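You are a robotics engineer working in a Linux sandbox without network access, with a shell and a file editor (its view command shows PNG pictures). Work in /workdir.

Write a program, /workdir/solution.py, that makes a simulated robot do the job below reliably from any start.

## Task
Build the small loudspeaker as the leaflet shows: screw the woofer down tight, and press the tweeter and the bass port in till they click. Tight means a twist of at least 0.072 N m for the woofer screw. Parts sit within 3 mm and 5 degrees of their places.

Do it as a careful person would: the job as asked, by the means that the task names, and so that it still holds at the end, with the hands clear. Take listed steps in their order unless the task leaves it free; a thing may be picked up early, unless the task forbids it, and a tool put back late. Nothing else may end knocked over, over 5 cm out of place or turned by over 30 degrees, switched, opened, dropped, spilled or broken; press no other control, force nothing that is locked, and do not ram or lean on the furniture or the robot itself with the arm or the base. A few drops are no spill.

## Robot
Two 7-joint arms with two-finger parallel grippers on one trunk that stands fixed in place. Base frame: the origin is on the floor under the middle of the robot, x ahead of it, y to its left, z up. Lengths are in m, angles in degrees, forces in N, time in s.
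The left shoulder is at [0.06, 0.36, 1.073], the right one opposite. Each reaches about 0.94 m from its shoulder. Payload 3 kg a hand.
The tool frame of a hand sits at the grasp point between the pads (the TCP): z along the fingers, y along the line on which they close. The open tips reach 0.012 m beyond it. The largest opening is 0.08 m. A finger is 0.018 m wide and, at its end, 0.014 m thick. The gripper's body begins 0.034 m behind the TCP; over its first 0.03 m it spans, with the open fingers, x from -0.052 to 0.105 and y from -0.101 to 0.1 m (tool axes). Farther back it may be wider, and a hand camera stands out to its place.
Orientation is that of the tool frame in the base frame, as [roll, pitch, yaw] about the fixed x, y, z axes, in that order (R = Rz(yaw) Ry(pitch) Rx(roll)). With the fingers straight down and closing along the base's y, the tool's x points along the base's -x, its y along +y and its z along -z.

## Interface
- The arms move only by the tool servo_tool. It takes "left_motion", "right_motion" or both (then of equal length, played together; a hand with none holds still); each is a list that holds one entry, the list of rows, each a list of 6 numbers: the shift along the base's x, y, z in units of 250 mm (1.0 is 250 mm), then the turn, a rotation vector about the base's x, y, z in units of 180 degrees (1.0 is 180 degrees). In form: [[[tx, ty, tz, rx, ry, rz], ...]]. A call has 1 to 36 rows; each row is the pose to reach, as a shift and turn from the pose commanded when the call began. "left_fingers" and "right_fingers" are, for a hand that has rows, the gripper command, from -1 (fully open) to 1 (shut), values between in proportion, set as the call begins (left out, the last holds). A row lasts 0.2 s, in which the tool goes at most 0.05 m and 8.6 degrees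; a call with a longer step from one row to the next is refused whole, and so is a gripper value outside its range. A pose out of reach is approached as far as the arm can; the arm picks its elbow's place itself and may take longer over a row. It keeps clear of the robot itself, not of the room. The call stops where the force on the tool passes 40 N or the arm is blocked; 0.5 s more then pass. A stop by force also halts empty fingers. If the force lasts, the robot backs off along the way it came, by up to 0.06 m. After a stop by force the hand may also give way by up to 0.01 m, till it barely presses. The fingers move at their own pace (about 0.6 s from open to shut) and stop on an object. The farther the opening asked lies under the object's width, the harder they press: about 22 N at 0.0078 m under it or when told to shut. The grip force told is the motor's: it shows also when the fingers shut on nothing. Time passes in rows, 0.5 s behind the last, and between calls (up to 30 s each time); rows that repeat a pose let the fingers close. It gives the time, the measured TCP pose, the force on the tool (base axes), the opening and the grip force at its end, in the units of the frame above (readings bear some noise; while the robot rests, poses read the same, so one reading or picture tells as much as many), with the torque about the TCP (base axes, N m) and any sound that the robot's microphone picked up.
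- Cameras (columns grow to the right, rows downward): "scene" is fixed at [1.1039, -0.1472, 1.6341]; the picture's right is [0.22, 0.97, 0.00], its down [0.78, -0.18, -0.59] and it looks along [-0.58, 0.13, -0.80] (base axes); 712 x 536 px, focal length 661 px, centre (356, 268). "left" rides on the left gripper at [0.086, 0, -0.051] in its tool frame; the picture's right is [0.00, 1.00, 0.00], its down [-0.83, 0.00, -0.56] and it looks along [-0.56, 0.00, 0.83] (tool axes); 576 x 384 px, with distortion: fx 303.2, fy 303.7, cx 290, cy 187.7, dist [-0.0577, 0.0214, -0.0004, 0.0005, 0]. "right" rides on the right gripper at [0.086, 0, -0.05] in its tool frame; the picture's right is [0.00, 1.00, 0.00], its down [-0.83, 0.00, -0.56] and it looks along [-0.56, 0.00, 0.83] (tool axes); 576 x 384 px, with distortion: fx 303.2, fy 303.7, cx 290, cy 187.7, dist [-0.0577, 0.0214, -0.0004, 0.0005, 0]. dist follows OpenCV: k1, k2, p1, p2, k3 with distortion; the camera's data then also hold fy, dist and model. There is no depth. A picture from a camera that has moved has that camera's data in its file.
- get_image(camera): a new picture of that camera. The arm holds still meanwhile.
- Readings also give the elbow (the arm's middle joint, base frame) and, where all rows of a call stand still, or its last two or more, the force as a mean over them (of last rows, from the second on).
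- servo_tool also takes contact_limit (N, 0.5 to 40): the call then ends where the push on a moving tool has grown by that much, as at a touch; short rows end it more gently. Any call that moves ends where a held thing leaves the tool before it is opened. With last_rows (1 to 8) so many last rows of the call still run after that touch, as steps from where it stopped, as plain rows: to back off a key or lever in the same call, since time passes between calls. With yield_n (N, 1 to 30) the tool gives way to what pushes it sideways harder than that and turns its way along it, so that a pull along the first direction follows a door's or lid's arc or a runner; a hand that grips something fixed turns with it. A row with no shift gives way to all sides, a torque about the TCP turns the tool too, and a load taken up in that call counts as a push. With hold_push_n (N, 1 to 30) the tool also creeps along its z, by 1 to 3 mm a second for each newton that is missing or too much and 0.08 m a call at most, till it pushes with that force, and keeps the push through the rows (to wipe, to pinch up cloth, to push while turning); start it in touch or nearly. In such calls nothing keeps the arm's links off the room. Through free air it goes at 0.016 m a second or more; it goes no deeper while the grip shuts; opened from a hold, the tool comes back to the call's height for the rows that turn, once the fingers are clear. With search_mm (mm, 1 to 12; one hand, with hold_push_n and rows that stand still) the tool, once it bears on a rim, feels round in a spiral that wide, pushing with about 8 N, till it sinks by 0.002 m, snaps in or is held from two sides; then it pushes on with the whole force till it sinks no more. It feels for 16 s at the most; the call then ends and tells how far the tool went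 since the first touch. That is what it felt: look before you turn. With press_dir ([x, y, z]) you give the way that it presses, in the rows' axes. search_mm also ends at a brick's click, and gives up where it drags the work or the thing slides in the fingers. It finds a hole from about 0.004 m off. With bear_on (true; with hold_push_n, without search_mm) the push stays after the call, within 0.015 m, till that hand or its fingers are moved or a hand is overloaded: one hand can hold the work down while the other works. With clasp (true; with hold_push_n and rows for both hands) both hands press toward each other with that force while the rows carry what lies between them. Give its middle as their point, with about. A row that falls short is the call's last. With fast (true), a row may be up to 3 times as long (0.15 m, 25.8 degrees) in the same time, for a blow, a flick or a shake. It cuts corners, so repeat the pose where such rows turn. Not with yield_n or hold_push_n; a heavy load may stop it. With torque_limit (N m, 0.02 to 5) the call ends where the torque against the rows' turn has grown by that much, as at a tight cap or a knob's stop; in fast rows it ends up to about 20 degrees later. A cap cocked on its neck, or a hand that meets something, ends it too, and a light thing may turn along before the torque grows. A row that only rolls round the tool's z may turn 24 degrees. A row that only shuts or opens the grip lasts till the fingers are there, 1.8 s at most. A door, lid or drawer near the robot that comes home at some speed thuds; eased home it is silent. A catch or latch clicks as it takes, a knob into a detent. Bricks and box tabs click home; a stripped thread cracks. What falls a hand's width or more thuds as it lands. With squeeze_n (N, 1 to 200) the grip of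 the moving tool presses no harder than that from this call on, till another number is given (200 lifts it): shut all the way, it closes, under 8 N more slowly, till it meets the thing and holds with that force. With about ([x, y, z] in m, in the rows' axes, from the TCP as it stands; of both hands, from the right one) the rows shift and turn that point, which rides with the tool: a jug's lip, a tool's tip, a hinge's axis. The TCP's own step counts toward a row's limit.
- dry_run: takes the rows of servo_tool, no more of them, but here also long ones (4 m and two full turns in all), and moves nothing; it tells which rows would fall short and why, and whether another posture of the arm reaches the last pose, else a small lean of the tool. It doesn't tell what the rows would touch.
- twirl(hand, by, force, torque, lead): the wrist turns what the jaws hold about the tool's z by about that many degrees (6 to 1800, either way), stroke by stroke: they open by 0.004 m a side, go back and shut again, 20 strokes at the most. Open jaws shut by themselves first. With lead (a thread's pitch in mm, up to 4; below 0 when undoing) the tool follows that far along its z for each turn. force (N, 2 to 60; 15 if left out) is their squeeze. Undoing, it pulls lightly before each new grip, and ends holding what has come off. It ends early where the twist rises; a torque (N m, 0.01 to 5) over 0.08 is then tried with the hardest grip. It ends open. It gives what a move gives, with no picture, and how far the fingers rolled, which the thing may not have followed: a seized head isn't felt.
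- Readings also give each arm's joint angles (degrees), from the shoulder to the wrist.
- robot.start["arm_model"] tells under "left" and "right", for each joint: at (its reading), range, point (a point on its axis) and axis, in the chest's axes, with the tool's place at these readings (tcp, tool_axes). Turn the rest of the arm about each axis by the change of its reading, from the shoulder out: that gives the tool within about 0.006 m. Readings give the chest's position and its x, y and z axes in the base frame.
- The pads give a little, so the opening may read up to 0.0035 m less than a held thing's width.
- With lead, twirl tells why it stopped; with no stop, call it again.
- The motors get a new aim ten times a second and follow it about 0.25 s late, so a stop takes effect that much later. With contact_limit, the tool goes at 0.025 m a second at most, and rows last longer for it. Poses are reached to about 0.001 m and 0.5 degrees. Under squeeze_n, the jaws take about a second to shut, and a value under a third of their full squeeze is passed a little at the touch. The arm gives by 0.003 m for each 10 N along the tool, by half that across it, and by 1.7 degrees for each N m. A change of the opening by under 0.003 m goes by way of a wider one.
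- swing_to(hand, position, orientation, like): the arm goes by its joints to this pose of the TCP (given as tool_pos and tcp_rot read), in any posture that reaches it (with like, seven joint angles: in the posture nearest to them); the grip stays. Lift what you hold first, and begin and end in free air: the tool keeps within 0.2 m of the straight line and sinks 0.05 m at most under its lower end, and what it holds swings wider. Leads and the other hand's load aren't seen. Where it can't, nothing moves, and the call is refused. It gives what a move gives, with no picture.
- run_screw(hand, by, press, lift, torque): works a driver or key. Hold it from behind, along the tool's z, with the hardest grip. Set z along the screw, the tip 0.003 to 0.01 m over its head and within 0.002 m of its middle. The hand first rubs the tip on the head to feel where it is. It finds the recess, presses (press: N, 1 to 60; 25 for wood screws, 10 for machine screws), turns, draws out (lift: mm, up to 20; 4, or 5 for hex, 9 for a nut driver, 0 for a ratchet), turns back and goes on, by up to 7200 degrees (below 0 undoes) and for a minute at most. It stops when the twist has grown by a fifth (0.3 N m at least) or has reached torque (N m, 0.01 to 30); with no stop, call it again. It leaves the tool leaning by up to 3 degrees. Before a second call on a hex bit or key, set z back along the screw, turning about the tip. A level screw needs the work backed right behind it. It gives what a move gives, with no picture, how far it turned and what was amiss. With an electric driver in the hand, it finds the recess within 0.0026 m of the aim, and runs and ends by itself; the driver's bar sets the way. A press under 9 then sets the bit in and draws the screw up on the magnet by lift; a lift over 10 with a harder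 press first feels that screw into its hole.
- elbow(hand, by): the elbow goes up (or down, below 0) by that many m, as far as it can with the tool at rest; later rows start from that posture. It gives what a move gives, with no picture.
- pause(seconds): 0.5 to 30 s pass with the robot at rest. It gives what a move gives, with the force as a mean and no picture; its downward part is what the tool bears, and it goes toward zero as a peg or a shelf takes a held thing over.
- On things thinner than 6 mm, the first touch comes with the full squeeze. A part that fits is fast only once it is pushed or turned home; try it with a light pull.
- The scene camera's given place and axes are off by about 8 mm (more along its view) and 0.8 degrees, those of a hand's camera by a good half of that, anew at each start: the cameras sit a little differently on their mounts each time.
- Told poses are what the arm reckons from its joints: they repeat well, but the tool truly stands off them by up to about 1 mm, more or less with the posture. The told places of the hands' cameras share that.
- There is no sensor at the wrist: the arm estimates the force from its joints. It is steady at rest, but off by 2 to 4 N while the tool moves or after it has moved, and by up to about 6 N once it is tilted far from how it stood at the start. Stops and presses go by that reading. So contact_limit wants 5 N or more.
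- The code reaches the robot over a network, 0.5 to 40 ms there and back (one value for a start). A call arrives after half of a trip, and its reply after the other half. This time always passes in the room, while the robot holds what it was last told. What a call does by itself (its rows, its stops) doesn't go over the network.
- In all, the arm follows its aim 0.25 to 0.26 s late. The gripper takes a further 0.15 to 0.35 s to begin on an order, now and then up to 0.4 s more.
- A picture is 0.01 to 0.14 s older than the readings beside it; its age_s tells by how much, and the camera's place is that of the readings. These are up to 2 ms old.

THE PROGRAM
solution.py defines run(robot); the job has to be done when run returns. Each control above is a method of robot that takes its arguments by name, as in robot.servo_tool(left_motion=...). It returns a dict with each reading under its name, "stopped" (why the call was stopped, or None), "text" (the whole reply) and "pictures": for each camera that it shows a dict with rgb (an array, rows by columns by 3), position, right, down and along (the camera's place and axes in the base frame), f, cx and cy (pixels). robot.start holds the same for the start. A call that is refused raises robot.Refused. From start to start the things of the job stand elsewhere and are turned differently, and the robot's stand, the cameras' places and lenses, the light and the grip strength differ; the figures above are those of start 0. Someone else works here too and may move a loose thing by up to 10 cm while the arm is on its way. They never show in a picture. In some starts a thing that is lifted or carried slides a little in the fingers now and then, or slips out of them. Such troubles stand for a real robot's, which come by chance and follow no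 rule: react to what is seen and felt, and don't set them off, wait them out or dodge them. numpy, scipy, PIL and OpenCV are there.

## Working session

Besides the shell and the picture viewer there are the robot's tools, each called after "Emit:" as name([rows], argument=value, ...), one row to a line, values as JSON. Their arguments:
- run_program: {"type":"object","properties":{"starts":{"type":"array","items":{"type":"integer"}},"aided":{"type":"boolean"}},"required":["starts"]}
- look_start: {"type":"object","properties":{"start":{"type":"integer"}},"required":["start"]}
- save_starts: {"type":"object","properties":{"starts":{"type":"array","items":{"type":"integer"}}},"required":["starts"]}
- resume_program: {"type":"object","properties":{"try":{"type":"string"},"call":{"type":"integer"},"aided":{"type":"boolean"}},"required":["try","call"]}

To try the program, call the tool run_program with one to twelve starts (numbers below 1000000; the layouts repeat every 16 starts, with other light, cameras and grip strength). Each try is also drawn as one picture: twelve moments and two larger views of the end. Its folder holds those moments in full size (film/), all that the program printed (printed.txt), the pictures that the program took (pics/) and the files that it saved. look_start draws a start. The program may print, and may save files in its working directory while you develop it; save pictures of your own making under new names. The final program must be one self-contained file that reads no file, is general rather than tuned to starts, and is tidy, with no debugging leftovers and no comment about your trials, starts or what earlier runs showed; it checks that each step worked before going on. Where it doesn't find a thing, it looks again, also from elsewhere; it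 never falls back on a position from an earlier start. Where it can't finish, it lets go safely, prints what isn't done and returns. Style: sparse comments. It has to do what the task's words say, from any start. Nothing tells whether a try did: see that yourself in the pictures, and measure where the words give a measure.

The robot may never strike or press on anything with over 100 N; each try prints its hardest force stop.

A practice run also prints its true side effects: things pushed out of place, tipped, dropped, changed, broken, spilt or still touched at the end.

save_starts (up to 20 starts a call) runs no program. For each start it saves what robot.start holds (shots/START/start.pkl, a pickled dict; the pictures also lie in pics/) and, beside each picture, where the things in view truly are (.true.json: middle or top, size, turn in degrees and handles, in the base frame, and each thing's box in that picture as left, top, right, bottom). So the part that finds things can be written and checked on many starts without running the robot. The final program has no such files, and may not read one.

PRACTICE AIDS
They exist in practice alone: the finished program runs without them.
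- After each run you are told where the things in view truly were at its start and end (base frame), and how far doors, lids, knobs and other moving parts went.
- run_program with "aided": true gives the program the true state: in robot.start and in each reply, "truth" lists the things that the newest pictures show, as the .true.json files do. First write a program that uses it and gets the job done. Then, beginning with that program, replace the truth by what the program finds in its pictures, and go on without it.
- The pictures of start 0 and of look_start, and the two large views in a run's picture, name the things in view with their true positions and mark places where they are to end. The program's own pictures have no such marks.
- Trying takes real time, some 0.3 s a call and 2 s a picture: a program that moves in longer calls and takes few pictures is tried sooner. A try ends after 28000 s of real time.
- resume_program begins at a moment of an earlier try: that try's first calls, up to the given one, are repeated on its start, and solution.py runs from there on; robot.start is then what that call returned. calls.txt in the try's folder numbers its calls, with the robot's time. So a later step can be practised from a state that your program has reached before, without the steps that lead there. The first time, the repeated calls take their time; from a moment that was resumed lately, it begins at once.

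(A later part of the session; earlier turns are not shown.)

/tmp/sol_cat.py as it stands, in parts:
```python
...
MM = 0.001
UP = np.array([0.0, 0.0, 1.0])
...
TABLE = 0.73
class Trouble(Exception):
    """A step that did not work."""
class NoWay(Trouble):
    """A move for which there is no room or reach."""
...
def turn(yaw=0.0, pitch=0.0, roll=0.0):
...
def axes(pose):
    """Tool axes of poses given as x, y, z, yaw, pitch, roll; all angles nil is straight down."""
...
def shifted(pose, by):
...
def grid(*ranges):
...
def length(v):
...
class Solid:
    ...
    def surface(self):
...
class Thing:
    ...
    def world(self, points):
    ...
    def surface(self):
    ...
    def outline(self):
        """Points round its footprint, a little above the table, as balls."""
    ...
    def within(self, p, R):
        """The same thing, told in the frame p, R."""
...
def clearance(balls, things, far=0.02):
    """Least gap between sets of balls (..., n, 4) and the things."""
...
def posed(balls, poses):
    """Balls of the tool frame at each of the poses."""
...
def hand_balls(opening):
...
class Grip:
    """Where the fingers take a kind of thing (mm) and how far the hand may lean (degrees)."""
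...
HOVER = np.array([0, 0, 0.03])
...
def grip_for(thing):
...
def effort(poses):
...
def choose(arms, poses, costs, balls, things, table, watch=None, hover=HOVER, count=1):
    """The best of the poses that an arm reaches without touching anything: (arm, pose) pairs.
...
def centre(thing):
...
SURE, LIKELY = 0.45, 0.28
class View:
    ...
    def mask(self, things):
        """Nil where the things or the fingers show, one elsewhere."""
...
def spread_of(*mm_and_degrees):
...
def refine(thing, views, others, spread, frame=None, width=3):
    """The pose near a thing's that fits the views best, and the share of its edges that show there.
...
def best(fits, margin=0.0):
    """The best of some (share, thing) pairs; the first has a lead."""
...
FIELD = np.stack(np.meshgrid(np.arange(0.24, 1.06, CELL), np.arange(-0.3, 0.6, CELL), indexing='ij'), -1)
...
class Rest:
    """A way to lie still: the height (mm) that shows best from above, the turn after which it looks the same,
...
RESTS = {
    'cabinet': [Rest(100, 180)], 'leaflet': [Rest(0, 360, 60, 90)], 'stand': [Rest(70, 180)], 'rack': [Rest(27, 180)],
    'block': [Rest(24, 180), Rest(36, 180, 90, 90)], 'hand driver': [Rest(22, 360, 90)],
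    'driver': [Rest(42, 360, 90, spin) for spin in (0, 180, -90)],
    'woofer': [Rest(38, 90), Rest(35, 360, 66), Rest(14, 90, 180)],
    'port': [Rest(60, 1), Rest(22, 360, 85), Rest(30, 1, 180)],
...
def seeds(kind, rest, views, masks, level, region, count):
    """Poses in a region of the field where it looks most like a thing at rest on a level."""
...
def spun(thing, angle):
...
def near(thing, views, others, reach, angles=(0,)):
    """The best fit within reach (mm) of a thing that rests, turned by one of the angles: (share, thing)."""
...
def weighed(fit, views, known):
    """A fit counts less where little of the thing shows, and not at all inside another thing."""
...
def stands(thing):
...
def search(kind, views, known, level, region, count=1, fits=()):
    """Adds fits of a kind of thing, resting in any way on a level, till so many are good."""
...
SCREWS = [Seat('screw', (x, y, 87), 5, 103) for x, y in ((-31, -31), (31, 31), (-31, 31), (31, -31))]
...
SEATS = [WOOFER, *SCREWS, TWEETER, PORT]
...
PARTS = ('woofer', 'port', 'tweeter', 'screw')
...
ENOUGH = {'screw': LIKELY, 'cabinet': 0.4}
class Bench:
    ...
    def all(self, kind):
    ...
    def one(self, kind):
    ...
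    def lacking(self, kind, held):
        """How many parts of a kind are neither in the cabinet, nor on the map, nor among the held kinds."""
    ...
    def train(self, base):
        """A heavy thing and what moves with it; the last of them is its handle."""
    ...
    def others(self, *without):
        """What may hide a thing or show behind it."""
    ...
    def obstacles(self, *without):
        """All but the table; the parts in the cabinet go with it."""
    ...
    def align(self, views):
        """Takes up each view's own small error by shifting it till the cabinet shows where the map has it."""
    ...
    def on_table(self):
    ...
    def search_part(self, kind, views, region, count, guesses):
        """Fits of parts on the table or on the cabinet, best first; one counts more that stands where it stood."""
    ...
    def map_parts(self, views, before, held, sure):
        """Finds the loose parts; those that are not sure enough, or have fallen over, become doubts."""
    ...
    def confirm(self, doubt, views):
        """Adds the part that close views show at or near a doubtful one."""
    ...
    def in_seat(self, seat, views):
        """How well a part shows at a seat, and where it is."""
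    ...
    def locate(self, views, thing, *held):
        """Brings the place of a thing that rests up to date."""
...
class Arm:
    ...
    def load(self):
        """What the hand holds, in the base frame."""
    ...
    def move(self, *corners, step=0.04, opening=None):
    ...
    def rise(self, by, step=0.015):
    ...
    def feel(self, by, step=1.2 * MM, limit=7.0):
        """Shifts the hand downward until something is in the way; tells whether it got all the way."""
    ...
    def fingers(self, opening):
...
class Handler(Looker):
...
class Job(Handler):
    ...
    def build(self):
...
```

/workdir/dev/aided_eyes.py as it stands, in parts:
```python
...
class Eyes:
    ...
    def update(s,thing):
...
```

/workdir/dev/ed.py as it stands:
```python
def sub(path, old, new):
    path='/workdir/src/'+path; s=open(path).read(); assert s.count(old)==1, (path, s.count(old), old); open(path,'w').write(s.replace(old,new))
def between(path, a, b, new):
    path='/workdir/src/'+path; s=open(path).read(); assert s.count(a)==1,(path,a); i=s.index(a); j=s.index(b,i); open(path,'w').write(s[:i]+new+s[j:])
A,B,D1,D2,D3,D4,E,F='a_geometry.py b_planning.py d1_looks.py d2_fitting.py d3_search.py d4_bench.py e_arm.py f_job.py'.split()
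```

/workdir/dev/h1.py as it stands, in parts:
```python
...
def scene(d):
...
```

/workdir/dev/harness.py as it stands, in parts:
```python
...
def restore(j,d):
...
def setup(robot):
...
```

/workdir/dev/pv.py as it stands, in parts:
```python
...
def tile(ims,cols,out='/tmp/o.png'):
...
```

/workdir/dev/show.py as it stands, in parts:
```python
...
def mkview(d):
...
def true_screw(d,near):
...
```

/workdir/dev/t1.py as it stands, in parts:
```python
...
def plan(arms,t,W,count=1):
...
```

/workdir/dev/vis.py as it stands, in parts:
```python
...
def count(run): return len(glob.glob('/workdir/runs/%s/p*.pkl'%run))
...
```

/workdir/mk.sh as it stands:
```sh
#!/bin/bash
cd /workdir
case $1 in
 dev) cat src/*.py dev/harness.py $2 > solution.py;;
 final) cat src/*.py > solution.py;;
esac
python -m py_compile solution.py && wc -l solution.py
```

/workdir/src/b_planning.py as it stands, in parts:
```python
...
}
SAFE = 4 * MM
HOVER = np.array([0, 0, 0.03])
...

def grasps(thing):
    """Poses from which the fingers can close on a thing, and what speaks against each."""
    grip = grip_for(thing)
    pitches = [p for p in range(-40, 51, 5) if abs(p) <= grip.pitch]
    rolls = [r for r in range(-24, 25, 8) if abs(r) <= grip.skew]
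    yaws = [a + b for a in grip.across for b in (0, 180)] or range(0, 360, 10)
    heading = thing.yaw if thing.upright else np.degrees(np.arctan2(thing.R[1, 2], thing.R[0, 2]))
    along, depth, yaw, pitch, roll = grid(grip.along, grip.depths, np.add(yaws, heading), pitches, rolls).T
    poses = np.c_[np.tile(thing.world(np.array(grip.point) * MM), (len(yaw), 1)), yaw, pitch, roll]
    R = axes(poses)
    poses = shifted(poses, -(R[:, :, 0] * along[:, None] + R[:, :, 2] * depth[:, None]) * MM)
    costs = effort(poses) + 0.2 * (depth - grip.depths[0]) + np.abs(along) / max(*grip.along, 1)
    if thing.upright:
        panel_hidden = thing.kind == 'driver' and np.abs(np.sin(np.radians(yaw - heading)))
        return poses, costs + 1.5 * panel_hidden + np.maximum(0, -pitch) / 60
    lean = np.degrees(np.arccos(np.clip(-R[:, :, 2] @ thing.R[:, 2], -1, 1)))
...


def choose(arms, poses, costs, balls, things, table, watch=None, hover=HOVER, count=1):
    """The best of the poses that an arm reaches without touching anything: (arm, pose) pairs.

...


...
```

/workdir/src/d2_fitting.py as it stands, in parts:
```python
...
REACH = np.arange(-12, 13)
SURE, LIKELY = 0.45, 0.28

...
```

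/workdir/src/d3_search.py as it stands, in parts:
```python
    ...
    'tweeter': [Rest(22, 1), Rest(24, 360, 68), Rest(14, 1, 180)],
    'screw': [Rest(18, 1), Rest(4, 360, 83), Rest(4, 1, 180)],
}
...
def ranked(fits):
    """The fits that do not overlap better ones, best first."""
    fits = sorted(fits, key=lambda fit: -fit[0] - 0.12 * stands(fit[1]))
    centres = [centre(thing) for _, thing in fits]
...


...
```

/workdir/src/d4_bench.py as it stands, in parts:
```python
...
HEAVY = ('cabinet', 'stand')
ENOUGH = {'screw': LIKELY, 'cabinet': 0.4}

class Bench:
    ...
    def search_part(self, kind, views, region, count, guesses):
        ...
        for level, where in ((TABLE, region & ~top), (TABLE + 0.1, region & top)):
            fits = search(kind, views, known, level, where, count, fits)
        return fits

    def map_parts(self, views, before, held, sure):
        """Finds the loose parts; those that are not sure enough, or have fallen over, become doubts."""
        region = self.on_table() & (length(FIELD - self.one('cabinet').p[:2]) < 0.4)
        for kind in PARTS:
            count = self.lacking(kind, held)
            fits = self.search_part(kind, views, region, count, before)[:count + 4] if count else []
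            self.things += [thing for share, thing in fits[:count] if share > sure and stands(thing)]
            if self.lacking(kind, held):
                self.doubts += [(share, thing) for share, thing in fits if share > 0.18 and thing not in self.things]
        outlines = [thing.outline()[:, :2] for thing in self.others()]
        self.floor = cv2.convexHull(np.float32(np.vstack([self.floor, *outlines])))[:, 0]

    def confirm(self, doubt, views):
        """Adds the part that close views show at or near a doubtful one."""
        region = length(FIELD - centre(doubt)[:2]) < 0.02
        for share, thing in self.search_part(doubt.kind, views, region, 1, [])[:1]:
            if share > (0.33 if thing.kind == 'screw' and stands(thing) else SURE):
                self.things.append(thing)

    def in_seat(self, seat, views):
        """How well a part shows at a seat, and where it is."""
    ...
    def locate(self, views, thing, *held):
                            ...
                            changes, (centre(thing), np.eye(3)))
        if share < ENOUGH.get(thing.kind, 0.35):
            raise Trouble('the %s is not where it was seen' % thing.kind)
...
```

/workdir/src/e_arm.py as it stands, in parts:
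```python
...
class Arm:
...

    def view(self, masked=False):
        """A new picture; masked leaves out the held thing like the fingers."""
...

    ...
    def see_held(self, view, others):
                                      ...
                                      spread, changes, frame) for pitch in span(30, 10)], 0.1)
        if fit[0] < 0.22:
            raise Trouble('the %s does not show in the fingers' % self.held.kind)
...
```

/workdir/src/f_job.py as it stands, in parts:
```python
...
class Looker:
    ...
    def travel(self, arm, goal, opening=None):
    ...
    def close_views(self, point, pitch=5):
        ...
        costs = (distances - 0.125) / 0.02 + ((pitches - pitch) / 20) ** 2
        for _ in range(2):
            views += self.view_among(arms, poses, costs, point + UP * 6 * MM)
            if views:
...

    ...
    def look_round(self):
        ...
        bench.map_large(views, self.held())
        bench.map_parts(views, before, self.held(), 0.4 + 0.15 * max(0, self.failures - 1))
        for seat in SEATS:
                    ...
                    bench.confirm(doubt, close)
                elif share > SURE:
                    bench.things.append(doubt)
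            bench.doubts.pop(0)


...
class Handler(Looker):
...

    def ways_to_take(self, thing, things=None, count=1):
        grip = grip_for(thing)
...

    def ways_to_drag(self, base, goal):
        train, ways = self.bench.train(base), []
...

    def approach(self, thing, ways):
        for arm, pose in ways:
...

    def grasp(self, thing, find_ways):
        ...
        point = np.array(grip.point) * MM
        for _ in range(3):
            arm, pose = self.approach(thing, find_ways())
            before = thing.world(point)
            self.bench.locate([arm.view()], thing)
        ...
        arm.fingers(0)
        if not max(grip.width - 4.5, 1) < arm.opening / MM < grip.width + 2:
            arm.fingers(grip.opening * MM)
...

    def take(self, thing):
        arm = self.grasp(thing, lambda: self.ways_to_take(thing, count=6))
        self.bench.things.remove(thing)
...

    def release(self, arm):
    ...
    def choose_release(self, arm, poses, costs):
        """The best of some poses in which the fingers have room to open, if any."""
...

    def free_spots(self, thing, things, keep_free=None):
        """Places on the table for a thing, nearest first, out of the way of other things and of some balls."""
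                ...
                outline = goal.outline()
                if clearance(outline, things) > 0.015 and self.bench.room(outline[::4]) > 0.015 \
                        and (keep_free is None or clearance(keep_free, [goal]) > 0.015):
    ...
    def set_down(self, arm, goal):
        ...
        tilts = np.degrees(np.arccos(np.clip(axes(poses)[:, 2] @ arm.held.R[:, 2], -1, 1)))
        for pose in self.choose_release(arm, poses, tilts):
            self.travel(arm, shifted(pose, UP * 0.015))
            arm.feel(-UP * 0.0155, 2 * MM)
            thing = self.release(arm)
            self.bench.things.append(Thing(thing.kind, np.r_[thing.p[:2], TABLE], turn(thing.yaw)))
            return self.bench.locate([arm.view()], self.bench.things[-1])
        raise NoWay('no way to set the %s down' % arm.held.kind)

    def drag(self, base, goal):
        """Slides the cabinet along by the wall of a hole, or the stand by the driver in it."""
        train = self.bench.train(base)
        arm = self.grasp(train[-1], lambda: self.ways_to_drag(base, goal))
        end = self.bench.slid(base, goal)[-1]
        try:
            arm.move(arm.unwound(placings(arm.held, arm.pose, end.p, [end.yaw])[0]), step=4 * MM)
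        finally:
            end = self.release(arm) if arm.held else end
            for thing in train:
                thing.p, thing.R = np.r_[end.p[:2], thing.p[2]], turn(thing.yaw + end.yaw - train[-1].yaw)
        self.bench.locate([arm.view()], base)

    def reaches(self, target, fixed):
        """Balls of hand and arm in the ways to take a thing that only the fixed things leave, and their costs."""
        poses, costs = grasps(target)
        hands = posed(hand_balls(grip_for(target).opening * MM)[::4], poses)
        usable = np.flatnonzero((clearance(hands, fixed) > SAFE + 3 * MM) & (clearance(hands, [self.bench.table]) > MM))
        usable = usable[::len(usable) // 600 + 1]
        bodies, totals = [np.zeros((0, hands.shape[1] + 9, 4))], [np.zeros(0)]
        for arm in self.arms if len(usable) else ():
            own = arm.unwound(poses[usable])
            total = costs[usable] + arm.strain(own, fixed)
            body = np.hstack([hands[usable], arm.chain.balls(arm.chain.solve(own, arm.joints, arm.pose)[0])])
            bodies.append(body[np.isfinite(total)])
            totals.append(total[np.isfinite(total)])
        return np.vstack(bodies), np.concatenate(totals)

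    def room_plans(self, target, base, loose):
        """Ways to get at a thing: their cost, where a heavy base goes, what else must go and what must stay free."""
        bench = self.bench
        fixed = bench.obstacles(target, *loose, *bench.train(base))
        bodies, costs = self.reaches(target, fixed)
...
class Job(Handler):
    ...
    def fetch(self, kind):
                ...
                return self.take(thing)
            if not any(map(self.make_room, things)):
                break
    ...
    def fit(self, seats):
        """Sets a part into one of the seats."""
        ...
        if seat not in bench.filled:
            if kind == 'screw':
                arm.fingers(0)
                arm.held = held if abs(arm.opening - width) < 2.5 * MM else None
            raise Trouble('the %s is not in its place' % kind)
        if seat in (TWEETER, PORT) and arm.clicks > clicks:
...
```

View /tmp/show.png

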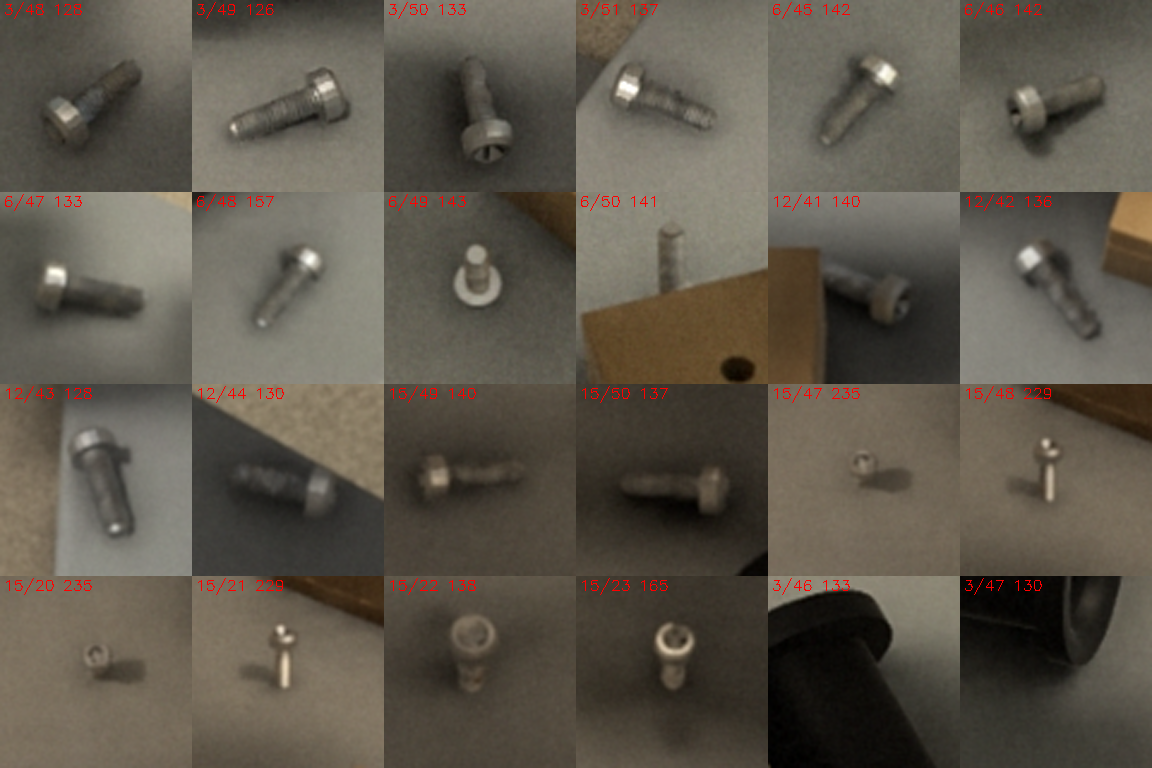

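```bash
cd /workdir/dev && python - <<'E'
from ed import *
between(D4,"    def confirm(self, doubt, views):","    def in_seat(self, seat, views):",'''    def confirm(self, doubt, views):
        """The best fit that close views give at or near a doubtful part; each view may be a little off."""
        region, known = length(FIELD - centre(doubt)[:2]) < 0.02, self.others()
        fits = [(0.0, doubt)]
        for share, thing in self.search_part(doubt.kind, views, region, 3, [doubt], 0)[:4]:
            shares = [refine(thing, [view], known, spread_of(1, 1, 1, 0, 0, 2))[0] for view in views]
            fits.append(((share + np.mean(shares)) / 2 * (share > 0), thing))
        return best(fits)

''')
E
cat > c2.py <<'E'
from h1 import *
import time
for r in (3,6,12,15):
    run='040_start%d'%r; N=count(run); D={n:pk(run,n) for n in range(18,N+1)}
    ns=[n for n in D if D[n]['tag'].startswith('close')]
    for a,b in zip(ns[::2],ns[1::2]):
        d=D[a]; B=scene(d); B.corners=d['state']['corners']; V=[mkview(D[n])[0] for n in (a,b)]; B.align(V)
        # aim point = where the optical axes meet
        A=sum(np.eye(3)-np.outer(v.axes[:,2],v.axes[:,2]) for v in V); c=np.linalg.lstsq(A+1e-4*np.diag([0,0,1]),sum((np.eye(3)-np.outer(v.axes[:,2],v.axes[:,2]))@v.eye for v in V)+1e-4*np.r_[0,0,.75],rcond=None)[0]
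        known=B.others(); region=S.length(S.FIELD-c[:2])<.02; fits=[]
        masks=[v.mask(known) for v in V]
        for rest in S.RESTS['screw']:
            ang=range(0,360,15) if rest.tilt==83 else (0,)
            f=S.best(S.weighed(S.near(s,V,known,10 if rest.tilt else 6,ang),V,known) for s in list(S.seeds('screw',rest,V,masks,S.TABLE,region,4)) or [S.Thing('screw',c)])
            fits.append((f[0],np.mean([S.refine(f[1],[v],known,S.spread_of(1,1,1,0,0,2))[0] for v in V]),f[1]))
        T=true_screw(d,c); e=S.length(np.array(T['centre'])-c)<.03 and (round(T.get('tilt',0)),np.array(T['centre'])*1000)
        print(r,a,(c*1000).round(),e,' | '.join('%.2f %.2f %s t%.0f'%(s,p,(S.centre(t)*1000).round(),t.tilt) for s,p,t in fits))
E
python c2.py
```

```text
3 42 [458. -73. 770.] False 0.17 0.23 [468. -71. 740.] t0 | 0.33 0.37 [461. -90. 734.] t83 | 0.25 0.30 [472. -97. 743.] t172
3 44 [409. 130. 790.] False 0.00 0.14 [412. 115. 740.] t0 | 0.07 0.08 [394. 131. 734.] t83 | 0.10 0.08 [393. 125. 740.] t180
3 46 [ 444. -103.  746.] False 0.21 0.25 [ 444. -103.  740.] t0 | 0.28 0.31 [ 474. -104.  734.] t83 | 0.28 0.33 [ 471. -100.  740.] t180
3 48 [ 613. -125.  740.] (81, array([ 614., -125.,  733.])) 0.09 0.11 [ 627. -131.  740.] t0 | 0.33 0.38 [ 614. -125.  734.] t83 | 0.19 0.26 [ 616. -118.  740.] t180
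3 50 [358. -49. 750.] (81, array([352., -52., 733.])) 0.16 0.18 [351. -58. 740.] t0 | 0.30 0.42 [350. -53. 734.] t83 | 0.22 0.24 [344. -54. 740.] t180
3 52 [ 471. -105.  756.] False 0.28 0.35 [ 475. -104.  740.] t0 | 0.12 0.15 [ 480. -108.  734.] t83 | 0.00 0.19 [ 481. -101.  740.] t180
3 54 [466. -98. 734.] False 0.22 0.25 [ 458. -106.  740.] t0 | 0.23 0.28 [441. -99. 734.] t83 | 0.23 0.27 [ 447. -101.  740.] t180
3 56 [453. -42. 735.] False 0.23 0.26 [468. -43. 740.] t0 | 0.21 0.25 [455. -40. 734.] t83 | 0.20 0.21 [468. -37. 740.] t180
6 18 [547. 261. 742.] (0, array([548., 261., 740.])) 0.42 0.49 [547. 262. 740.] t0 | 0.23 0.29 [548. 260. 734.] t83 | 0.22 0.29 [547. 261. 740.] t180
6 20 [815.  96. 743.] (0, array([814.,  95., 740.])) 0.51 0.61 [813.  95. 740.] t0 | 0.20 0.23 [820.  95. 734.] t83 | 0.38 0.49 [811.  94. 740.] t173
6 45 [537. 256. 743.] (81, array([532., 255., 733.])) 0.11 0.14 [537. 255. 740.] t0 | 0.32 0.37 [531. 256. 734.] t83 | 0.18 0.21 [538. 259. 740.] t180
6 47 [713. -28. 736.] (81, array([714., -32., 733.])) 0.14 0.16 [715. -36. 740.] t0 | 0.29 0.34 [713. -30. 734.] t83 | 0.15 0.17 [717. -36. 740.] t180
6 49 [805.  69. 744.] (180, array([806.,  70., 740.])) 0.25 0.31 [810.  73. 740.] t0 | 0.23 0.33 [803.  64. 734.] t83 | 0.38 0.45 [807.  69. 740.] t180
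6 51 [609. -14. 831.] False 0.16 0.12 [613. -24. 740.] t0 | 0.00 0.05 [608.  -6. 734.] t83 | 0.00 0.00 [609.  -4. 740.] t180
12 18 [640. 114. 763.] (0, array([642., 115., 740.])) 0.45 0.58 [643. 115. 740.] t0 | 0.26 0.32 [645. 123. 734.] t83 | 0.35 0.50 [641. 114. 740.] t180
12 41 [791. -53. 744.] (81, array([794., -51., 733.])) 0.14 0.18 [797. -52. 740.] t0 | 0.36 0.43 [796. -50. 734.] t83 | 0.24 0.26 [792. -57. 740.] t180
12 43 [ 458. -150.  734.] (81, array([ 460., -154.,  733.])) 0.15 0.21 [ 468. -154.  740.] t0 | 0.33 0.40 [ 460. -153.  734.] t83 | 0.16 0.16 [ 453. -158.  740.] t180
12 45 [523. -41. 845.] False 0.06 0.10 [522. -37. 855.] t0 | 0.09 0.11 [523. -32. 855.] t0 | 0.09 0.11 [524. -32. 855.] t0
12 47 [523.  20. 842.] False 0.09 0.10 [520.  23. 852.] t0 | 0.10 0.11 [523.   9. 852.] t0 | 0.08 0.10 [533.  23. 852.] t0
15 18 [601. 147. 749.] (0, array([600., 146., 740.])) 0.46 0.56 [600. 147. 740.] t0 | 0.25 0.27 [598. 133. 734.] t83 | 0.32 0.36 [601. 149. 741.] t171
15 20 [825.  44. 753.] (0, array([825.,  45., 740.])) 0.31 0.37 [827.  46. 740.] t0 | 0.29 0.34 [821.  53. 734.] t83 | 0.32 0.40 [823.  45. 739.] t169
15 22 [541. 163. 752.] (0, array([540., 161., 740.])) 0.35 0.59 [539. 162. 740.] t0 | 0.20 0.27 [542. 160. 734.] t83 | 0.26 0.30 [541. 161. 740.] t180
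15 24 [642.  -8. 751.] False 0.12 0.16 [649.  -6. 740.] t0 | 0.11 0.29 [631. -19. 734.] t83 | 0.11 0.12 [629. -13. 740.] t180
15 45 [460. -43. 766.] False 0.20 0.24 [485. -47. 740.] t0 | 0.22 0.26 [433. -54. 732.] t73 | 0.21 0.25 [434. -43. 740.] t180
15 47 [825.  44. 750.] (0, array([825.,  45., 740.])) 0.27 0.32 [822.  45. 740.] t0 | 0.20 0.28 [832.  54. 734.] t83 | 0.14 0.14 [839.  59. 740.] t180
15 49 [533. 162. 752.] (81, array([533., 162., 733.])) 0.14 0.17 [526. 163. 740.] t0 | 0.33 0.37 [533. 164. 734.] t83 | 0.16 0.15 [526. 163. 740.] t180
15 51 [446.  18. 752.] False 0.00 0.29 [439.  20. 762.] t0 | 0.28 0.37 [457.  29. 762.] t0 | 0.28 0.38 [457.  29. 762.] t0
15 53 [481. -10. 749.] False 0.13 0.17 [470.  -5. 740.] t0 | 0.14 0.19 [489.   1. 734.] t83 | 0.15 0.21 [475. -11. 740.] t180
15 55 [480. -46. 750.] False 0.19 0.23 [485. -47. 740.] t0 | 0.00 0.26 [479. -51. 735.] t82 | 0.10 0.09 [481. -58. 740.] t180
```

```bash
cd /workdir && python dev/tr.py 040_start3 "woofer screw"; python dev/tr.py 040_start6 "woofer screw";  python dev/tr.py 040_start15 "woofer screw"; grep -B7 -A3 "^7[0-9] pic 2[0-9] .* one" runs/040_start6/log.txt | cut -c1-200 | head -24
```

```text
001 3 view_about<survey<look_round woofer screw [0.365, -0.05, 0.74] 0
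001 3 view_about<survey<look_round woofer screw [0.61, 0.133, 0.74] 0
001 3 view_about<survey<look_round woofer screw [0.607, -0.142, 0.74] 0
001 3 view_about<survey<look_round woofer screw [0.628, 0.029, 0.74] 0
019 49 one woofer screw [0.614, -0.125, 0.733] 81
024 74 one woofer screw [0.609, 0.138, 0.868] 3
025 78 grasp<take<one woofer screw [0.479, -0.309, 0.003] 81
029 96 one woofer screw [0.352, -0.052, 0.733] 81
001 3 view_about<survey<look_round woofer screw [0.548, 0.261, 0.74] 0
001 3 view_about<survey<look_round woofer screw [0.683, -0.043, 0.74] 0
001 3 view_about<survey<look_round woofer screw [0.814, 0.095, 0.74] 0
001 3 view_about<survey<look_round woofer screw [0.597, -0.057, 0.74] 0
025 74 one woofer screw [0.675, -0.046, 0.788] 142
026 78 grasp<take<one woofer screw [0.714, -0.032, 0.733] 81
027 85 one woofer screw [0.532, 0.255, 0.733] 81
029 95 one woofer screw [0.806, 0.07, 0.74] 180
001 3 view_about<survey<look_round woofer screw [0.825, 0.045, 0.74] 0
001 3 view_about<survey<look_round woofer screw [0.6, 0.146, 0.74] 0
001 3 view_about<survey<look_round woofer screw [0.54, 0.161, 0.74] 0
001 3 view_about<survey<look_round woofer screw [0.742, 0.017, 0.74] 0
027 81 one woofer screw [0.748, 0.016, 0.855] 6
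028 85 grasp<take<one woofer screw [0.47, -0.421, 0.003] 81
031 101 one woofer screw [0.533, 0.162, 0.733] 81
   # locate 0.50 screw err [ 0.3 -0.1  0. ] yaw -73.0 tilt 0.0/0
68 t135.0 r feel<grasp<take<one [0.6833, -0.0435, 0.7593] [-179.9, -0.2, 110.1] w0.019 F[2.0, 0.4, 0.0] q[33, 52, -7, 88, 8, 41, 92] 
69 t135.9 r feel<grasp<take<one [0.6834, -0.0436, 0.7527] [-179.9, -0.2, 110.1] w0.019 F[2.0, 1.7, 0.4] q[33, 53, -7, 87, 8, 40, 92] 
70 t137.8 r fingers<grasp<take<one [0.6834, -0.0436, 0.7528] [-179.9, -0.2, 110.1] w0.0076 F[1.6, 1.0, -0.4] q[33, 53, -7, 87, 8, 40, 92] 
71 t139.3 r fingers<grasp<take<one [0.6834, -0.0436, 0.7528] [-179.9, -0.2, 110.1] w0.0072 F[1.5, 1.4, -0.6] q[33, 53, -7, 87, 8, 40, 92] 
72 t140.4 r rise<one [0.6836, -0.0429, 0.792] [-179.9, -0.2, 110.1] w0.0072 F[1.2, 1.4, -1.0] q[33, 48, -7, 89, 8, 43, 92] 
73 t143.3 r one [0.6838, -0.0434, 0.8822] [-179.9, -0.2, 110.1] w0.0194 F[3.0, 2.2, -0.5] q[34, 39, -8, 90, 7, 51, 93] 
74 pic 25 right one
75 t146.6 r move<follow_route<park<travel<approach<grasp<take<one [0.4798, -0.3795, 1.2004] [179.6, 0.5, -179.7] w0.0194 F[1.9, 1.9, 0.2] q[20, -27, -18, 126, -8, 80, 4] ['heard: thud']
76 t147.9 r swing_home<park<travel<approach<grasp<take<one [0.4803, -0.3799, 1.2] [-179.8, 0.2, -179.9] w0.0194 F[2.2, 0.2, -0.5] q[-1, -25, -1, 126, -1, 80, -2] 
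77 t151.0 l move<follow_route<travel<approach<grasp<take<one [0.548, 0.2607, 0.7834] [179.8, -9.9, 120.0] w0.0186 F[0.7, -0.5, -0.3] q[7, 26, 5, 131, -19, 31, -31] 
```

```bash
cd /workdir/dev && python - <<'E'
from ed import *
# --- perception of doubtful parts
sub(D3,"Rest(4, 360, 83)","Rest(4, 360, 81)")
sub(D3,"-fit[0] - 0.12 * stands(fit[1])","-fit[0] - 0.06 * stands(fit[1])")
between(D4,"    def map_parts(self","    def in_seat(self, seat, views):",'''    def map_parts(self, views, before, held, sure):
        """Finds the loose parts; those that are not sure enough, and fallen screws, become doubts."""
        region = self.on_table() & (length(FIELD - self.one('cabinet').p[:2]) < 0.4)
        for kind in PARTS:
            count = self.lacking(kind, held)
            fits = self.search_part(kind, views, region, count, before)[:count + 5] if count else []
            self.things += [thing for share, thing in fits[:count] if share > sure and (stands(thing) or kind != 'screw')]
            if self.lacking(kind, held):
                self.doubts += [(share, thing) for share, thing in fits if share > 0.18 and thing not in self.things]
        outlines = [thing.outline()[:, :2] for thing in self.others()]
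        self.floor = cv2.convexHull(np.float32(np.vstack([self.floor, *outlines])))[:, 0]

    def confirm(self, doubt, views):
        """Adds the part that close views show at or near a doubtful one."""
        region = length(FIELD - centre(doubt)[:2]) < 0.02
        for share, thing in self.search_part(doubt.kind, views, region, 1, [])[:1]:
            if share > (FAINT if thing.kind == 'screw' else 0.35):
                self.things.append(thing)

''')
sub(D4,"""            fits = search(kind, views, known, level, where, count, fits)
        return fits
""","""            fits = search(kind, views, known, level, where, count, fits)
        return [fit for fit in fits if (centre(fit[1])[:2] > self.corners[0] - 3 * MM).all()]
""")
sub(D2,"SURE, LIKELY = 0.45, 0.28","SURE, LIKELY, FAINT = 0.45, 0.28, 0.23")
sub(D4,"ENOUGH = {'screw': LIKELY, 'cabinet': 0.4}","ENOUGH = {'screw': LIKELY, 'cabinet': 0.4}")
sub(D4,"if share < ENOUGH.get(thing.kind, 0.35):","if share < (ENOUGH.get(thing.kind, 0.35) if thing.upright else FAINT):")
sub(E,"if fit[0] < 0.22:","if fit[0] < FAINT:")
sub(F,"0.4 + 0.15 * max(0, self.failures - 1))","SURE + 0.15 * max(0, self.failures - 1))")
sub(F,"elif share > SURE:\n                    bench.things.append(doubt)","elif share > LIKELY and stands(doubt):\n                    bench.things.append(doubt)")

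# --- grips for fallen things
sub(B,"SAFE = 4 * MM","""# For only shifting a fallen part, at whatever angle; its width is then not known.
LOOSE_GRIPS = {
    'woofer': Grip((0, 0, 30), 0, 80, (4, 12), 50, 0, (), (0, -10, 10)),
    'tweeter': Grip((0, 0, 16), 0, 64, (2, 6), 50, 0),
    'port': Grip((0, 0, 31), 0, 80, (2, 8), 50, 0, (), (0, -14, 14)),
    'screw': Grip((0, 0, 12), 0, 32, (9, 10.5), 40, 0, (), (0, -3, 3, -6, 6)),
}
SAFE = 4 * MM""")
between(B,"def grasps(thing):","def choose(",'''def heading(thing):
    return thing.yaw if thing.upright else np.degrees(np.arctan2(thing.R[1, 2], thing.R[0, 2]))


def grasps(thing, grip):
    """Poses from which the fingers can close on a thing, and what speaks against each."""
    pitches = [p for p in range(-40, 51, 5) if abs(p) <= grip.pitch]
    rolls = [r for r in range(-24, 25, 8) if abs(r) <= grip.skew]
    yaws = [a + b for a in grip.across for b in (0, 180)] or range(0, 360, 10)
    along, depth, yaw, pitch, roll = grid(grip.along, grip.depths, yaws, pitches, rolls).T
    poses = np.c_[np.tile(thing.world(np.array(grip.point) * MM), (len(yaw), 1)), yaw + heading(thing), pitch, roll]
    R = axes(poses)
    poses = shifted(poses, -(R[:, :, 0] * along[:, None] + R[:, :, 2] * depth[:, None]) * MM)
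    costs = effort(poses) + 0.2 * (depth - grip.depths[0]) + np.abs(along) / max(*grip.along, 1)
    if thing.upright:
        panel_hidden = thing.kind == 'driver' and np.abs(np.sin(np.radians(yaw)))
        return poses, costs + 1.5 * panel_hidden + np.maximum(0, -pitch) / 60
    gap = clearance(posed(hand_balls((grip.width or grip.opening) * MM), poses), [thing])
    if not grip.width:
        fits, costs = gap > 2.5 * MM, costs + 2 * np.abs(np.sin(np.radians(2 * yaw))) + np.abs(np.sin(np.radians(yaw)))
    else:
        lean = np.degrees(np.arccos(np.clip(-R[:, :, 2] @ thing.R[:, 2], -1, 1)))
        fits, costs = (gap > -MM) & (lean < 62 + 120 * (thing.tilt > 130)), costs + lean / 6
    return poses[fits], costs[fits]


''')
between(F,"    def ways_to_take(self","    def ways_to_drag",'''    def ways_to_take(self, thing, things=None, count=1, grip=None):
        grip = grip or grip_for(thing)
        things = self.bench.obstacles(thing) if things is None else [other for other in things if other is not thing]
        poses, costs = grasps(thing, grip)
        costs = costs + min(self.failures, 2) * (1 + np.cos(np.radians(poses[:, 3] + 137 * self.failures)))
        return choose(self.arms, poses, costs, hand_balls(grip.opening * MM), things, self.bench.table,
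                      thing.world(np.array(grip.point) * MM) + UP * 0.01 * (not thing.upright), count=count)

''')
between(F,"    def approach(self","            before = thing.world(point)",'''    def approach(self, thing, ways, grip):
        for arm, pose in ways:
            with suppress(NoWay):
                self.travel(arm, shifted(pose, HOVER), grip.opening * MM)
                return arm, pose
        raise NoWay('no way to take the %s' % thing.kind)

    def grasp(self, thing, grip, find_ways):
        point = np.array(grip.point) * MM
        for _ in range(3):
            arm, pose = self.approach(thing, find_ways(), grip)
''')
sub(F,"if not max(grip.width - 4.5, 1) < arm.opening / MM < grip.width + 2:","if not max(grip.width - 4.5, 1) < arm.opening / MM < (grip.width or grip.opening) + 2:")
sub(F,"arm = self.grasp(thing, lambda: self.ways_to_take(thing, count=6))","arm = self.grasp(thing, grip_for(thing), lambda: self.ways_to_take(thing, count=6))")
sub(F,"arm = self.grasp(train[-1], lambda: self.ways_to_drag(base, goal))","arm = self.grasp(train[-1], grip_for(train[-1]), lambda: self.ways_to_drag(base, goal))")
sub(F,"poses, costs = grasps(target)\n","poses, costs = grasps(target, grip_for(target))\n")
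sub(F,"""    def free_spots(self, thing, things, keep_free=None):""","""    def free_spots(self, thing, things, keep_free=None, gap=0.015):""")
sub(F,"if clearance(outline, things) > 0.015 and","if clearance(outline, things, 2 * gap) > gap and")
between(F,"        for pose in self.choose_release(arm, poses, tilts):","    def drag(self",'''        for pose in self.choose_release(arm, poses, tilts):
            return self.put_down(arm, pose)
        raise NoWay('no way to set the %s down' % arm.held.kind)

    def put_down(self, arm, pose):
        self.travel(arm, shifted(pose, UP * 0.015))
        arm.feel(-UP * 0.0155, 2 * MM)
        held, width, thing = arm.held, arm.opening, self.release(arm)
        if thing.upright:
            thing = Thing(thing.kind, np.r_[thing.p[:2], TABLE], turn(thing.yaw))
        try:
            self.bench.locate([arm.view()], thing)
        except Trouble:
            arm.take_back(held, width)
            raise
        self.bench.things.append(thing)

    def lay_out(self, thing):
        """Shifts a fallen part to where it can be taken properly; tells whether there was a way to."""
        grip = LOOSE_GRIPS.get(thing.kind)
        if thing.upright or not grip or not self.ways_to_take(thing, grip=grip):
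            return False
        arm = self.grasp(thing, grip, lambda: self.ways_to_take(thing, count=6, grip=grip))
        self.bench.things.remove(thing)
        # Closing the fingers has turned it square to them.
        arm.held = spun(arm.load, (arm.pose[3] - heading(thing) + 55) % 180 % 125 % 110 - 55).within(*arm.frame)
        thing, things = arm.load, self.bench.obstacles()
        thing.p[2] += TABLE - thing.surface()[:, 2].min()
        for gap in (0.06, 0.035, 0.015):
            for spot in itertools.islice(self.free_spots(thing, things, gap=gap), 0, 120, 6):
                for angle in (0, 30, -30, 60, -60, 90, -90, 135, -135, 180):
                    goal = spun(spot, angle)
                    pose = arm.pose + [0, 0, 0, angle, 0, 0]
                    pose[:3] = goal.p - axes(pose) @ arm.held.p
                    if self.ways_to_take(goal, things):
                        for pose in self.choose_release(arm, pose[None], np.zeros(1)):
                            self.put_down(arm, pose)
                            return True
        raise NoWay('no free place for the %s' % thing.kind)

''')
sub(F,"""            if kind == 'screw':
                arm.fingers(0)
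                arm.held = held if abs(arm.opening - width) < 2.5 * MM else None
""","""            arm.take_back(held, width)
""")
sub(E,"    def view(self, masked=False):",'''    def take_back(self, held, width):
        """Grips a screw again if it has clung to a pad."""
        if held.kind == 'screw':
            self.fingers(0)
            self.held = held if abs(self.opening - width) < 2.5 * MM else None

    def view(self, masked=False):''')
sub(F,"        for _ in range(2):\n            things = self.bench.all(kind)","        for _ in range(3):\n            things = self.bench.all(kind)")
sub(F,"if not any(map(self.make_room, things)):","if not any(map(self.lay_out, things)) and not any(map(self.make_room, things)):")
E
grep -n "Closing the fingers has turned" -A2 ../src/f_job.py
```

```text
300:        # Closing the fingers has turned it square to them.
301-        arm.held = spun(arm.load, (arm.pose[3] - heading(thing) + 55) % 180 % 125 % 110 - 55).within(*arm.frame)
302-        thing, things = arm.load, self.bench.obstacles()
```

```bash
cd /workdir/dev && python - <<'E'
from ed import *
sub(F,"""        arm.held = spun(arm.load, (arm.pose[3] - heading(thing) + 55) % 180 % 125 % 110 - 55).within(*arm.frame)
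""","""        skew = (arm.pose[3] - heading(thing) + 90) % 180 - 90
        arm.held = spun(arm.load, skew - 90 * round(skew / 110)).within(*arm.frame)
""")
E
cat > fumble.py <<'E'

def fumble(job,plan,only):
    """plan: kind -> how many takes are spoilt; only: words of the steps to do"""
    steps=Job.steps; Job.steps=lambda s:[x for x in steps(s) if any(w in x[0] for w in only)]
    take=Handler.take; rng=np.random.default_rng(int(abs(REC.start['left_tool_pos'][0])*1e4))
    def spoilt(self,t):
        if not plan.get(t.kind) or not t.upright: return take(self,t)
        plan[t.kind]-=1
        if t.kind=='screw':
            g=grip_for(t); arm,pose=self.approach(t,self.ways_to_take(t,count=6),g); arm.move(pose,step=.01)
            y=axes(pose)[:,1]*rng.choice([-1,1]); arm.move(shifted(pose,y*.011),shifted(pose,y*.014+UP*.03),step=.004)
        else:
            arm=take(self,t); arm.rise(.03); a=rng.uniform(0,6.28); p=arm.pose+[0,0,0,0,35*np.cos(a),25*np.sin(a)]
            if t.kind=='driver': arm.rise(.06); p=arm.pose+[-.02,-.03,0,0,0,0]
            arm.move(p); arm.held=None; arm.fingers(min(.08,arm.opening+.02))
        raise Trouble('FUMBLED')
    Handler.take=spoilt
def run(robot):
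    job=setup(robot); fumble(job,dict(PLAN),ONLY); job.build(); print('calls',REC.k,'t',job.readings['t'])
E
cd /workdir; (cat dev/fumble.py; echo "PLAN={}; ONLY=['port']; STOP_AFTER=4") > /tmp/t.py; ./mk.sh dev /tmp/t.py; cat dev/sm.py
```

```text
1978 solution.py
# summary of runs: weak fits, errors, retries
import sys,re,glob,collections
for d in sum((sorted(glob.glob('/workdir/runs/'+a+'*')) for a in sys.argv[1:]),[]):
    L=open(d+'/log.txt').read().split('\n'); lo=collections.defaultdict(list); tries=[]; n=0; out=[]
    for l in L:
        m=re.match(r'   # (locate|gripped|held|in_seat) ([\d.]+) (\w+)',l)
        if m: lo[m[1][:3]+':'+m[3][:4]].append(float(m[2]))
        if re.search(r'sink<insert',l): n+=1
        if re.search(r'fingers<release<(fit|stow)',l) and n: tries.append(n//3); n=0
        if 'run_down' in l and l.startswith('   #'): out.append(l.split()[2][0]+l.split()[-1])
        if 'raised' in l or 'SETBACK' in l: out.append(l[5:110])
    print(d.split('/')[-1],'tries',tries,out); print('    min',' '.join('%s %.2f'%(k,min(v)) for k,v in sorted(lo.items()) if min(v)<.55))
```

Emit:
run_program(starts=[15], aided=true)

```text
start 15: the program ran to its end; ended at 179 s after 89 calls; force stops 0; side effects: none; picture: runs/042_start15/film.png
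truly, at the start (base frame, m): loudspeaker cabinet middle [0.551, 0.005, 0.78], turned 0.0 degrees; woofer middle [0.411, 0.013, 0.753], turned 33.0 degrees; woofer screw middle [0.825, 0.045, 0.74], turned -161.0 degrees; woofer screw middle [0.6, 0.146, 0.74], turned -3.0 degrees; woofer screw middle [0.54, 0.161, 0.74], turned -84.0 degrees; woofer screw middle [0.742, 0.017, 0.74], turned -9.0 degrees; tweeter middle [0.496, 0.198, 0.742], turned -89.0 degrees; bass port middle [0.409, -0.091, 0.762], turned 62.0 degrees; loudspeaker leaflet middle [0.612, 0.35, 0.863], turned -1.0 degrees; cross screwdriver middle [0.729, -0.118, 0.745], turned 2.0 degrees; woofer screw block middle [0.715, -0.027, 0.742], turned 0.0 degrees; electric cross screwdriver middle [0.732, 0.117, 0.889], turned -6.0 degrees; way bar (green end pushed in: it drives in; red: o middle [0.732, 0.112, 0.838], slid to 0.005 (shut -0.005, open 0.005); driver valve middle [0.899, -0.092, 0.786], turned -115.0 degrees; power valve middle [0.899, -0.012, 0.804], turned -130.0 degrees; electric cross screwdriver shaft middle [0.732, 0.117, 0.785], turned to -0.0 degrees (shut 0.0, open 360.0)
truly, at the end (base frame, m): loudspeaker cabinet middle [0.551, 0.005, 0.78], turned 0.0 degrees; woofer middle [0.411, 0.013, 0.753], turned 33.0 degrees; woofer screw middle [0.825, 0.045, 0.74], turned -161.0 degrees; woofer screw middle [0.6, 0.146, 0.74], turned -3.0 degrees; woofer screw middle [0.54, 0.161, 0.74], turned -84.0 degrees; woofer screw middle [0.742, 0.017, 0.74], turned -9.0 degrees; tweeter middle [0.496, 0.198, 0.742], turned -89.0 degrees; bass port middle [0.551, -0.062, 0.803], turned 47.0 degrees
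truly, parts that move: way bar (green end pushed in: it drives in; red: o slides from -5 (shut) to 5 (open) mm: 5 at the start, 5 to 5 on the way, 5 at the end; electric cross screwdriver shaft turns from 0 (shut) to 360 (open) degrees: -0 at the start, -0 to -0 on the way, -0 at the end
The loudspeaker is built.
calls 89 t 179.3
```

```bash
cd /workdir && cat >> dev/harness.py <<'E'
def resumed(robot,run,pic):
    d=pickle.load(open('/workdir/runs/%s/p%03d.pkl'%(run,pic),'rb')); n=int(run.split('start')[1])
    st=pickle.load(open('/workdir/shots/%d/start.pkl'%n,'rb'))
    for k in('arm_model','chest position'): robot.start.setdefault(k,st[k])
    job=setup(robot); job.readings.update(robot.pause(seconds=.5)); restore(job,d['state']); return job
E
(cat dev/fumble.py; cat <<'E'
STOP_AFTER=4
def run(robot):
    job=resumed(robot,'040_start15',32); fumble(job,{},['port']); job.bench.things=[t for t in job.bench.things if t.kind!='screw']; job.bench.filled|=set(SCREWS); job.bench.rider_=0; job.mapped=False; job.build(); print('calls',REC.k,'t',job.readings['t'])
E
) > /tmp/t.py; ./mk.sh dev /tmp/t.py; ls shots
```

```text
1985 solution.py
0
1
10
11
12
13
14
15
2
3
4
5
6
7
8
9
```

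Emit:
resume_program(try="040_start15", call=105, aided=true)

```text
start 15: the program ran to its end; ended at 501 s after 131 calls; force stops 0; side effects: nearfield screw on the floor; picture: runs/043_start15/film.png
truly, at the start (base frame, m): loudspeaker cabinet middle [0.551, 0.005, 0.78], turned 0.0 degrees; woofer middle [0.411, 0.013, 0.753], turned 33.0 degrees; woofer screw middle [0.825, 0.045, 0.74], turned -161.0 degrees; woofer screw middle [0.6, 0.146, 0.74], turned -3.0 degrees; woofer screw middle [0.54, 0.161, 0.74], turned -84.0 degrees; woofer screw middle [0.742, 0.017, 0.74], turned -9.0 degrees; tweeter middle [0.496, 0.198, 0.742], turned -89.0 degrees; bass port middle [0.409, -0.091, 0.762], turned 62.0 degrees; loudspeaker leaflet middle [0.612, 0.35, 0.863], turned -1.0 degrees; cross screwdriver middle [0.729, -0.118, 0.745], turned 2.0 degrees; woofer screw block middle [0.715, -0.027, 0.742], turned 0.0 degrees; electric cross screwdriver middle [0.732, 0.117, 0.889], turned -6.0 degrees; way bar (green end pushed in: it drives in; red: o middle [0.732, 0.112, 0.838], slid to 0.005 (shut -0.005, open 0.005); driver valve middle [0.899, -0.092, 0.786], turned -115.0 degrees; power valve middle [0.899, -0.012, 0.804], turned -130.0 degrees; electric cross screwdriver shaft middle [0.732, 0.117, 0.785], turned to -0.0 degrees (shut 0.0, open 360.0)
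truly, at the end (base frame, m): loudspeaker cabinet middle [0.551, 0.005, 0.78], turned 0.0 degrees; woofer middle [0.411, 0.013, 0.753], turned 33.0 degrees; woofer screw middle [0.825, 0.045, 0.74], turned -161.0 degrees; woofer screw middle [0.599, 0.146, 0.74], turned -3.0 degrees; woofer screw middle [0.533, 0.162, 0.733], turned -87.0 degrees; tweeter middle [0.496, 0.198, 0.742], turned -89.0 degrees; bass port middle [0.461, -0.043, 0.746], turned 121.0 degrees
truly, parts that move: way bar (green end pushed in: it drives in; red: o slides from -5 (shut) to 5 (open) mm: 5 at the start, 5 to 5 on the way, 5 at the end; electric cross screwdriver shaft turns from 0 (shut) to 360 (open) degrees: -0 at the start, -0 to -0 on the way, -0 at the end
Setback: NoWay('no room to take the port') call 20 pic 9 ['fit', 'fetch']
Setback: NoWay('no room to take the port') call 43 pic 18 ['fit', 'fetch']
Setback: NoWay('no room to take the port') call 65 pic 27 ['fit', 'fetch']
Setback: NoWay('no room to take the port') call 89 pic 36 ['fit', 'fetch']
Setback: NoWay('no room to take the port') call 128 pic 51 ['fit', 'fetch']
Setback: NoWay('no free way for the left arm') call 130 pic 51 ['go', 'follow_route', 'route']
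Not done: set the bass port in; press the bass port home.
calls 130 t 501.0
```

```bash
cd /workdir/dev && tail -12 ../runs/043_start15/log.txt | cut -c1-230; cat > l1.py <<'E'
from h1 import *
def job_of(run,n):
    d=pk(run,n); st=pickle.load(open('/workdir/shots/%s/start.pkl'%run.split('start')[1],'rb'))
    class R:
        start=st
        class Refused(Exception): pass
    j=S.Job(R); j.readings.update(d['last']); s=d['state']; b=j.bench; T=lambda t:t and S.Thing(*t)
    b.things=[T(t) for t in s['things']]; b.corners,b.floor=s['corners'],s['floor']; b.filled,b.fast,j.tried=({S.SEATS[i] for i in s[k]} for k in('filled','fast','tried'))
    for a,h,p,m in zip(j.arms,s['held'],s['pinch'],s['mounts']): a.held,a.pinch=T(h),p; a.mount[:]=m
    return j,d
if __name__=='__main__':
    j,d=job_of('043_start15',10); t=j.bench.one('port'); print(t.p,t.R[:,2],t.tilt)
    g=S.LOOSE_GRIPS['port']; P,c=S.grasps(t,g); print(len(P)); H=S.posed(S.hand_balls(.08),P); ok=S.clearance(H,[j.bench.table])>.0015; print(ok.sum())
    for o in j.bench.obstacles(t):
        k=S.clearance(H,[o])>.004; print(o.kind,o.p,(k&ok).sum())
    ok&=S.clearance(H,j.bench.obstacles(t))>.004; print(ok.sum())
E
python l1.py; python pv.py 043_start15 2 1 2
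```

```text
123 pic 49 left close_views<look_round
   # search port 2 [(np.float64(0.5), [488.0, -25.0, 743.0], 85)]
124 t483.6 l move<follow_route<travel<close_views<look_round [0.4575, -0.0409, 0.8668] [-179.8, 5.2, 159.7] w0.0198 F[-0.3, 1.3, -1.1] q[48, 19, -2, 128, -3, 28, 28] 
125 t485.9 l move<follow_route<travel<close_views<look_round [0.5123, 0.186, 0.8089] [-180.0, -5.0, 140.0] w0.0198 F[-0.8, -0.5, -0.6] q[29, 20, -7, 136, 2, 28, -19] 
126 pic 50 left close_views<look_round
127 t490.6 l move<follow_route<travel<close_views<look_round [0.5002, 0.2186, 0.8074] [179.9, -5.0, -99.6] w0.0198 F[0.7, 0.6, -1.8] q[40, 18, -19, 143, 31, 22, 73] 
128 pic 51 left close_views<look_round
   # search tweeter 2 [(np.float64(0.46), [496.0, 199.0, 730.0], 0)]
   # SETBACK NoWay('no room to take the port') 
129 t498.0 l rise<park [0.5009, 0.219, 1.1997] [179.8, -5.0, -99.8] w0.0198 F[0.8, 1.4, -1.1] q[44, -20, -24, 119, -3, 78, 102] 
130 t501.0 l swing_home<park [0.4995, 0.3097, 1.2901] [-179.7, 0.0, -179.9] w0.0198 F[1.1, 1.6, -1.9] q[2, -19, 3, 107, 1, 92, 6] 
   # SETBACK NoWay('no free way for the left arm') 
[ 0.49 -0.02  0.74] [-0.82 -0.57  0.09] 85.0
3555
2729
cabinet [0.55 0.   0.73] 111
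leaflet [0.61 0.25 0.73] 2729
stand [0.73 0.12 0.73] 2729
driver [0.73 0.12 0.74] 2729
block [ 0.72 -0.03  0.73] 2729
rack [ 0.94 -0.01  0.73] 2729
hand driver [ 0.63 -0.12  0.75] 2729
woofer [0.41 0.01 0.73] 723
tweeter [0.5  0.2  0.73] 2729
screw [ 0.52 -0.03  0.82] 1168
screw [0.58 0.04 0.82] 2660
screw [0.52 0.04 0.82] 1777
screw [ 0.58 -0.03  0.82] 2418
wall [0.   0.51 0.73] 2729
0
```

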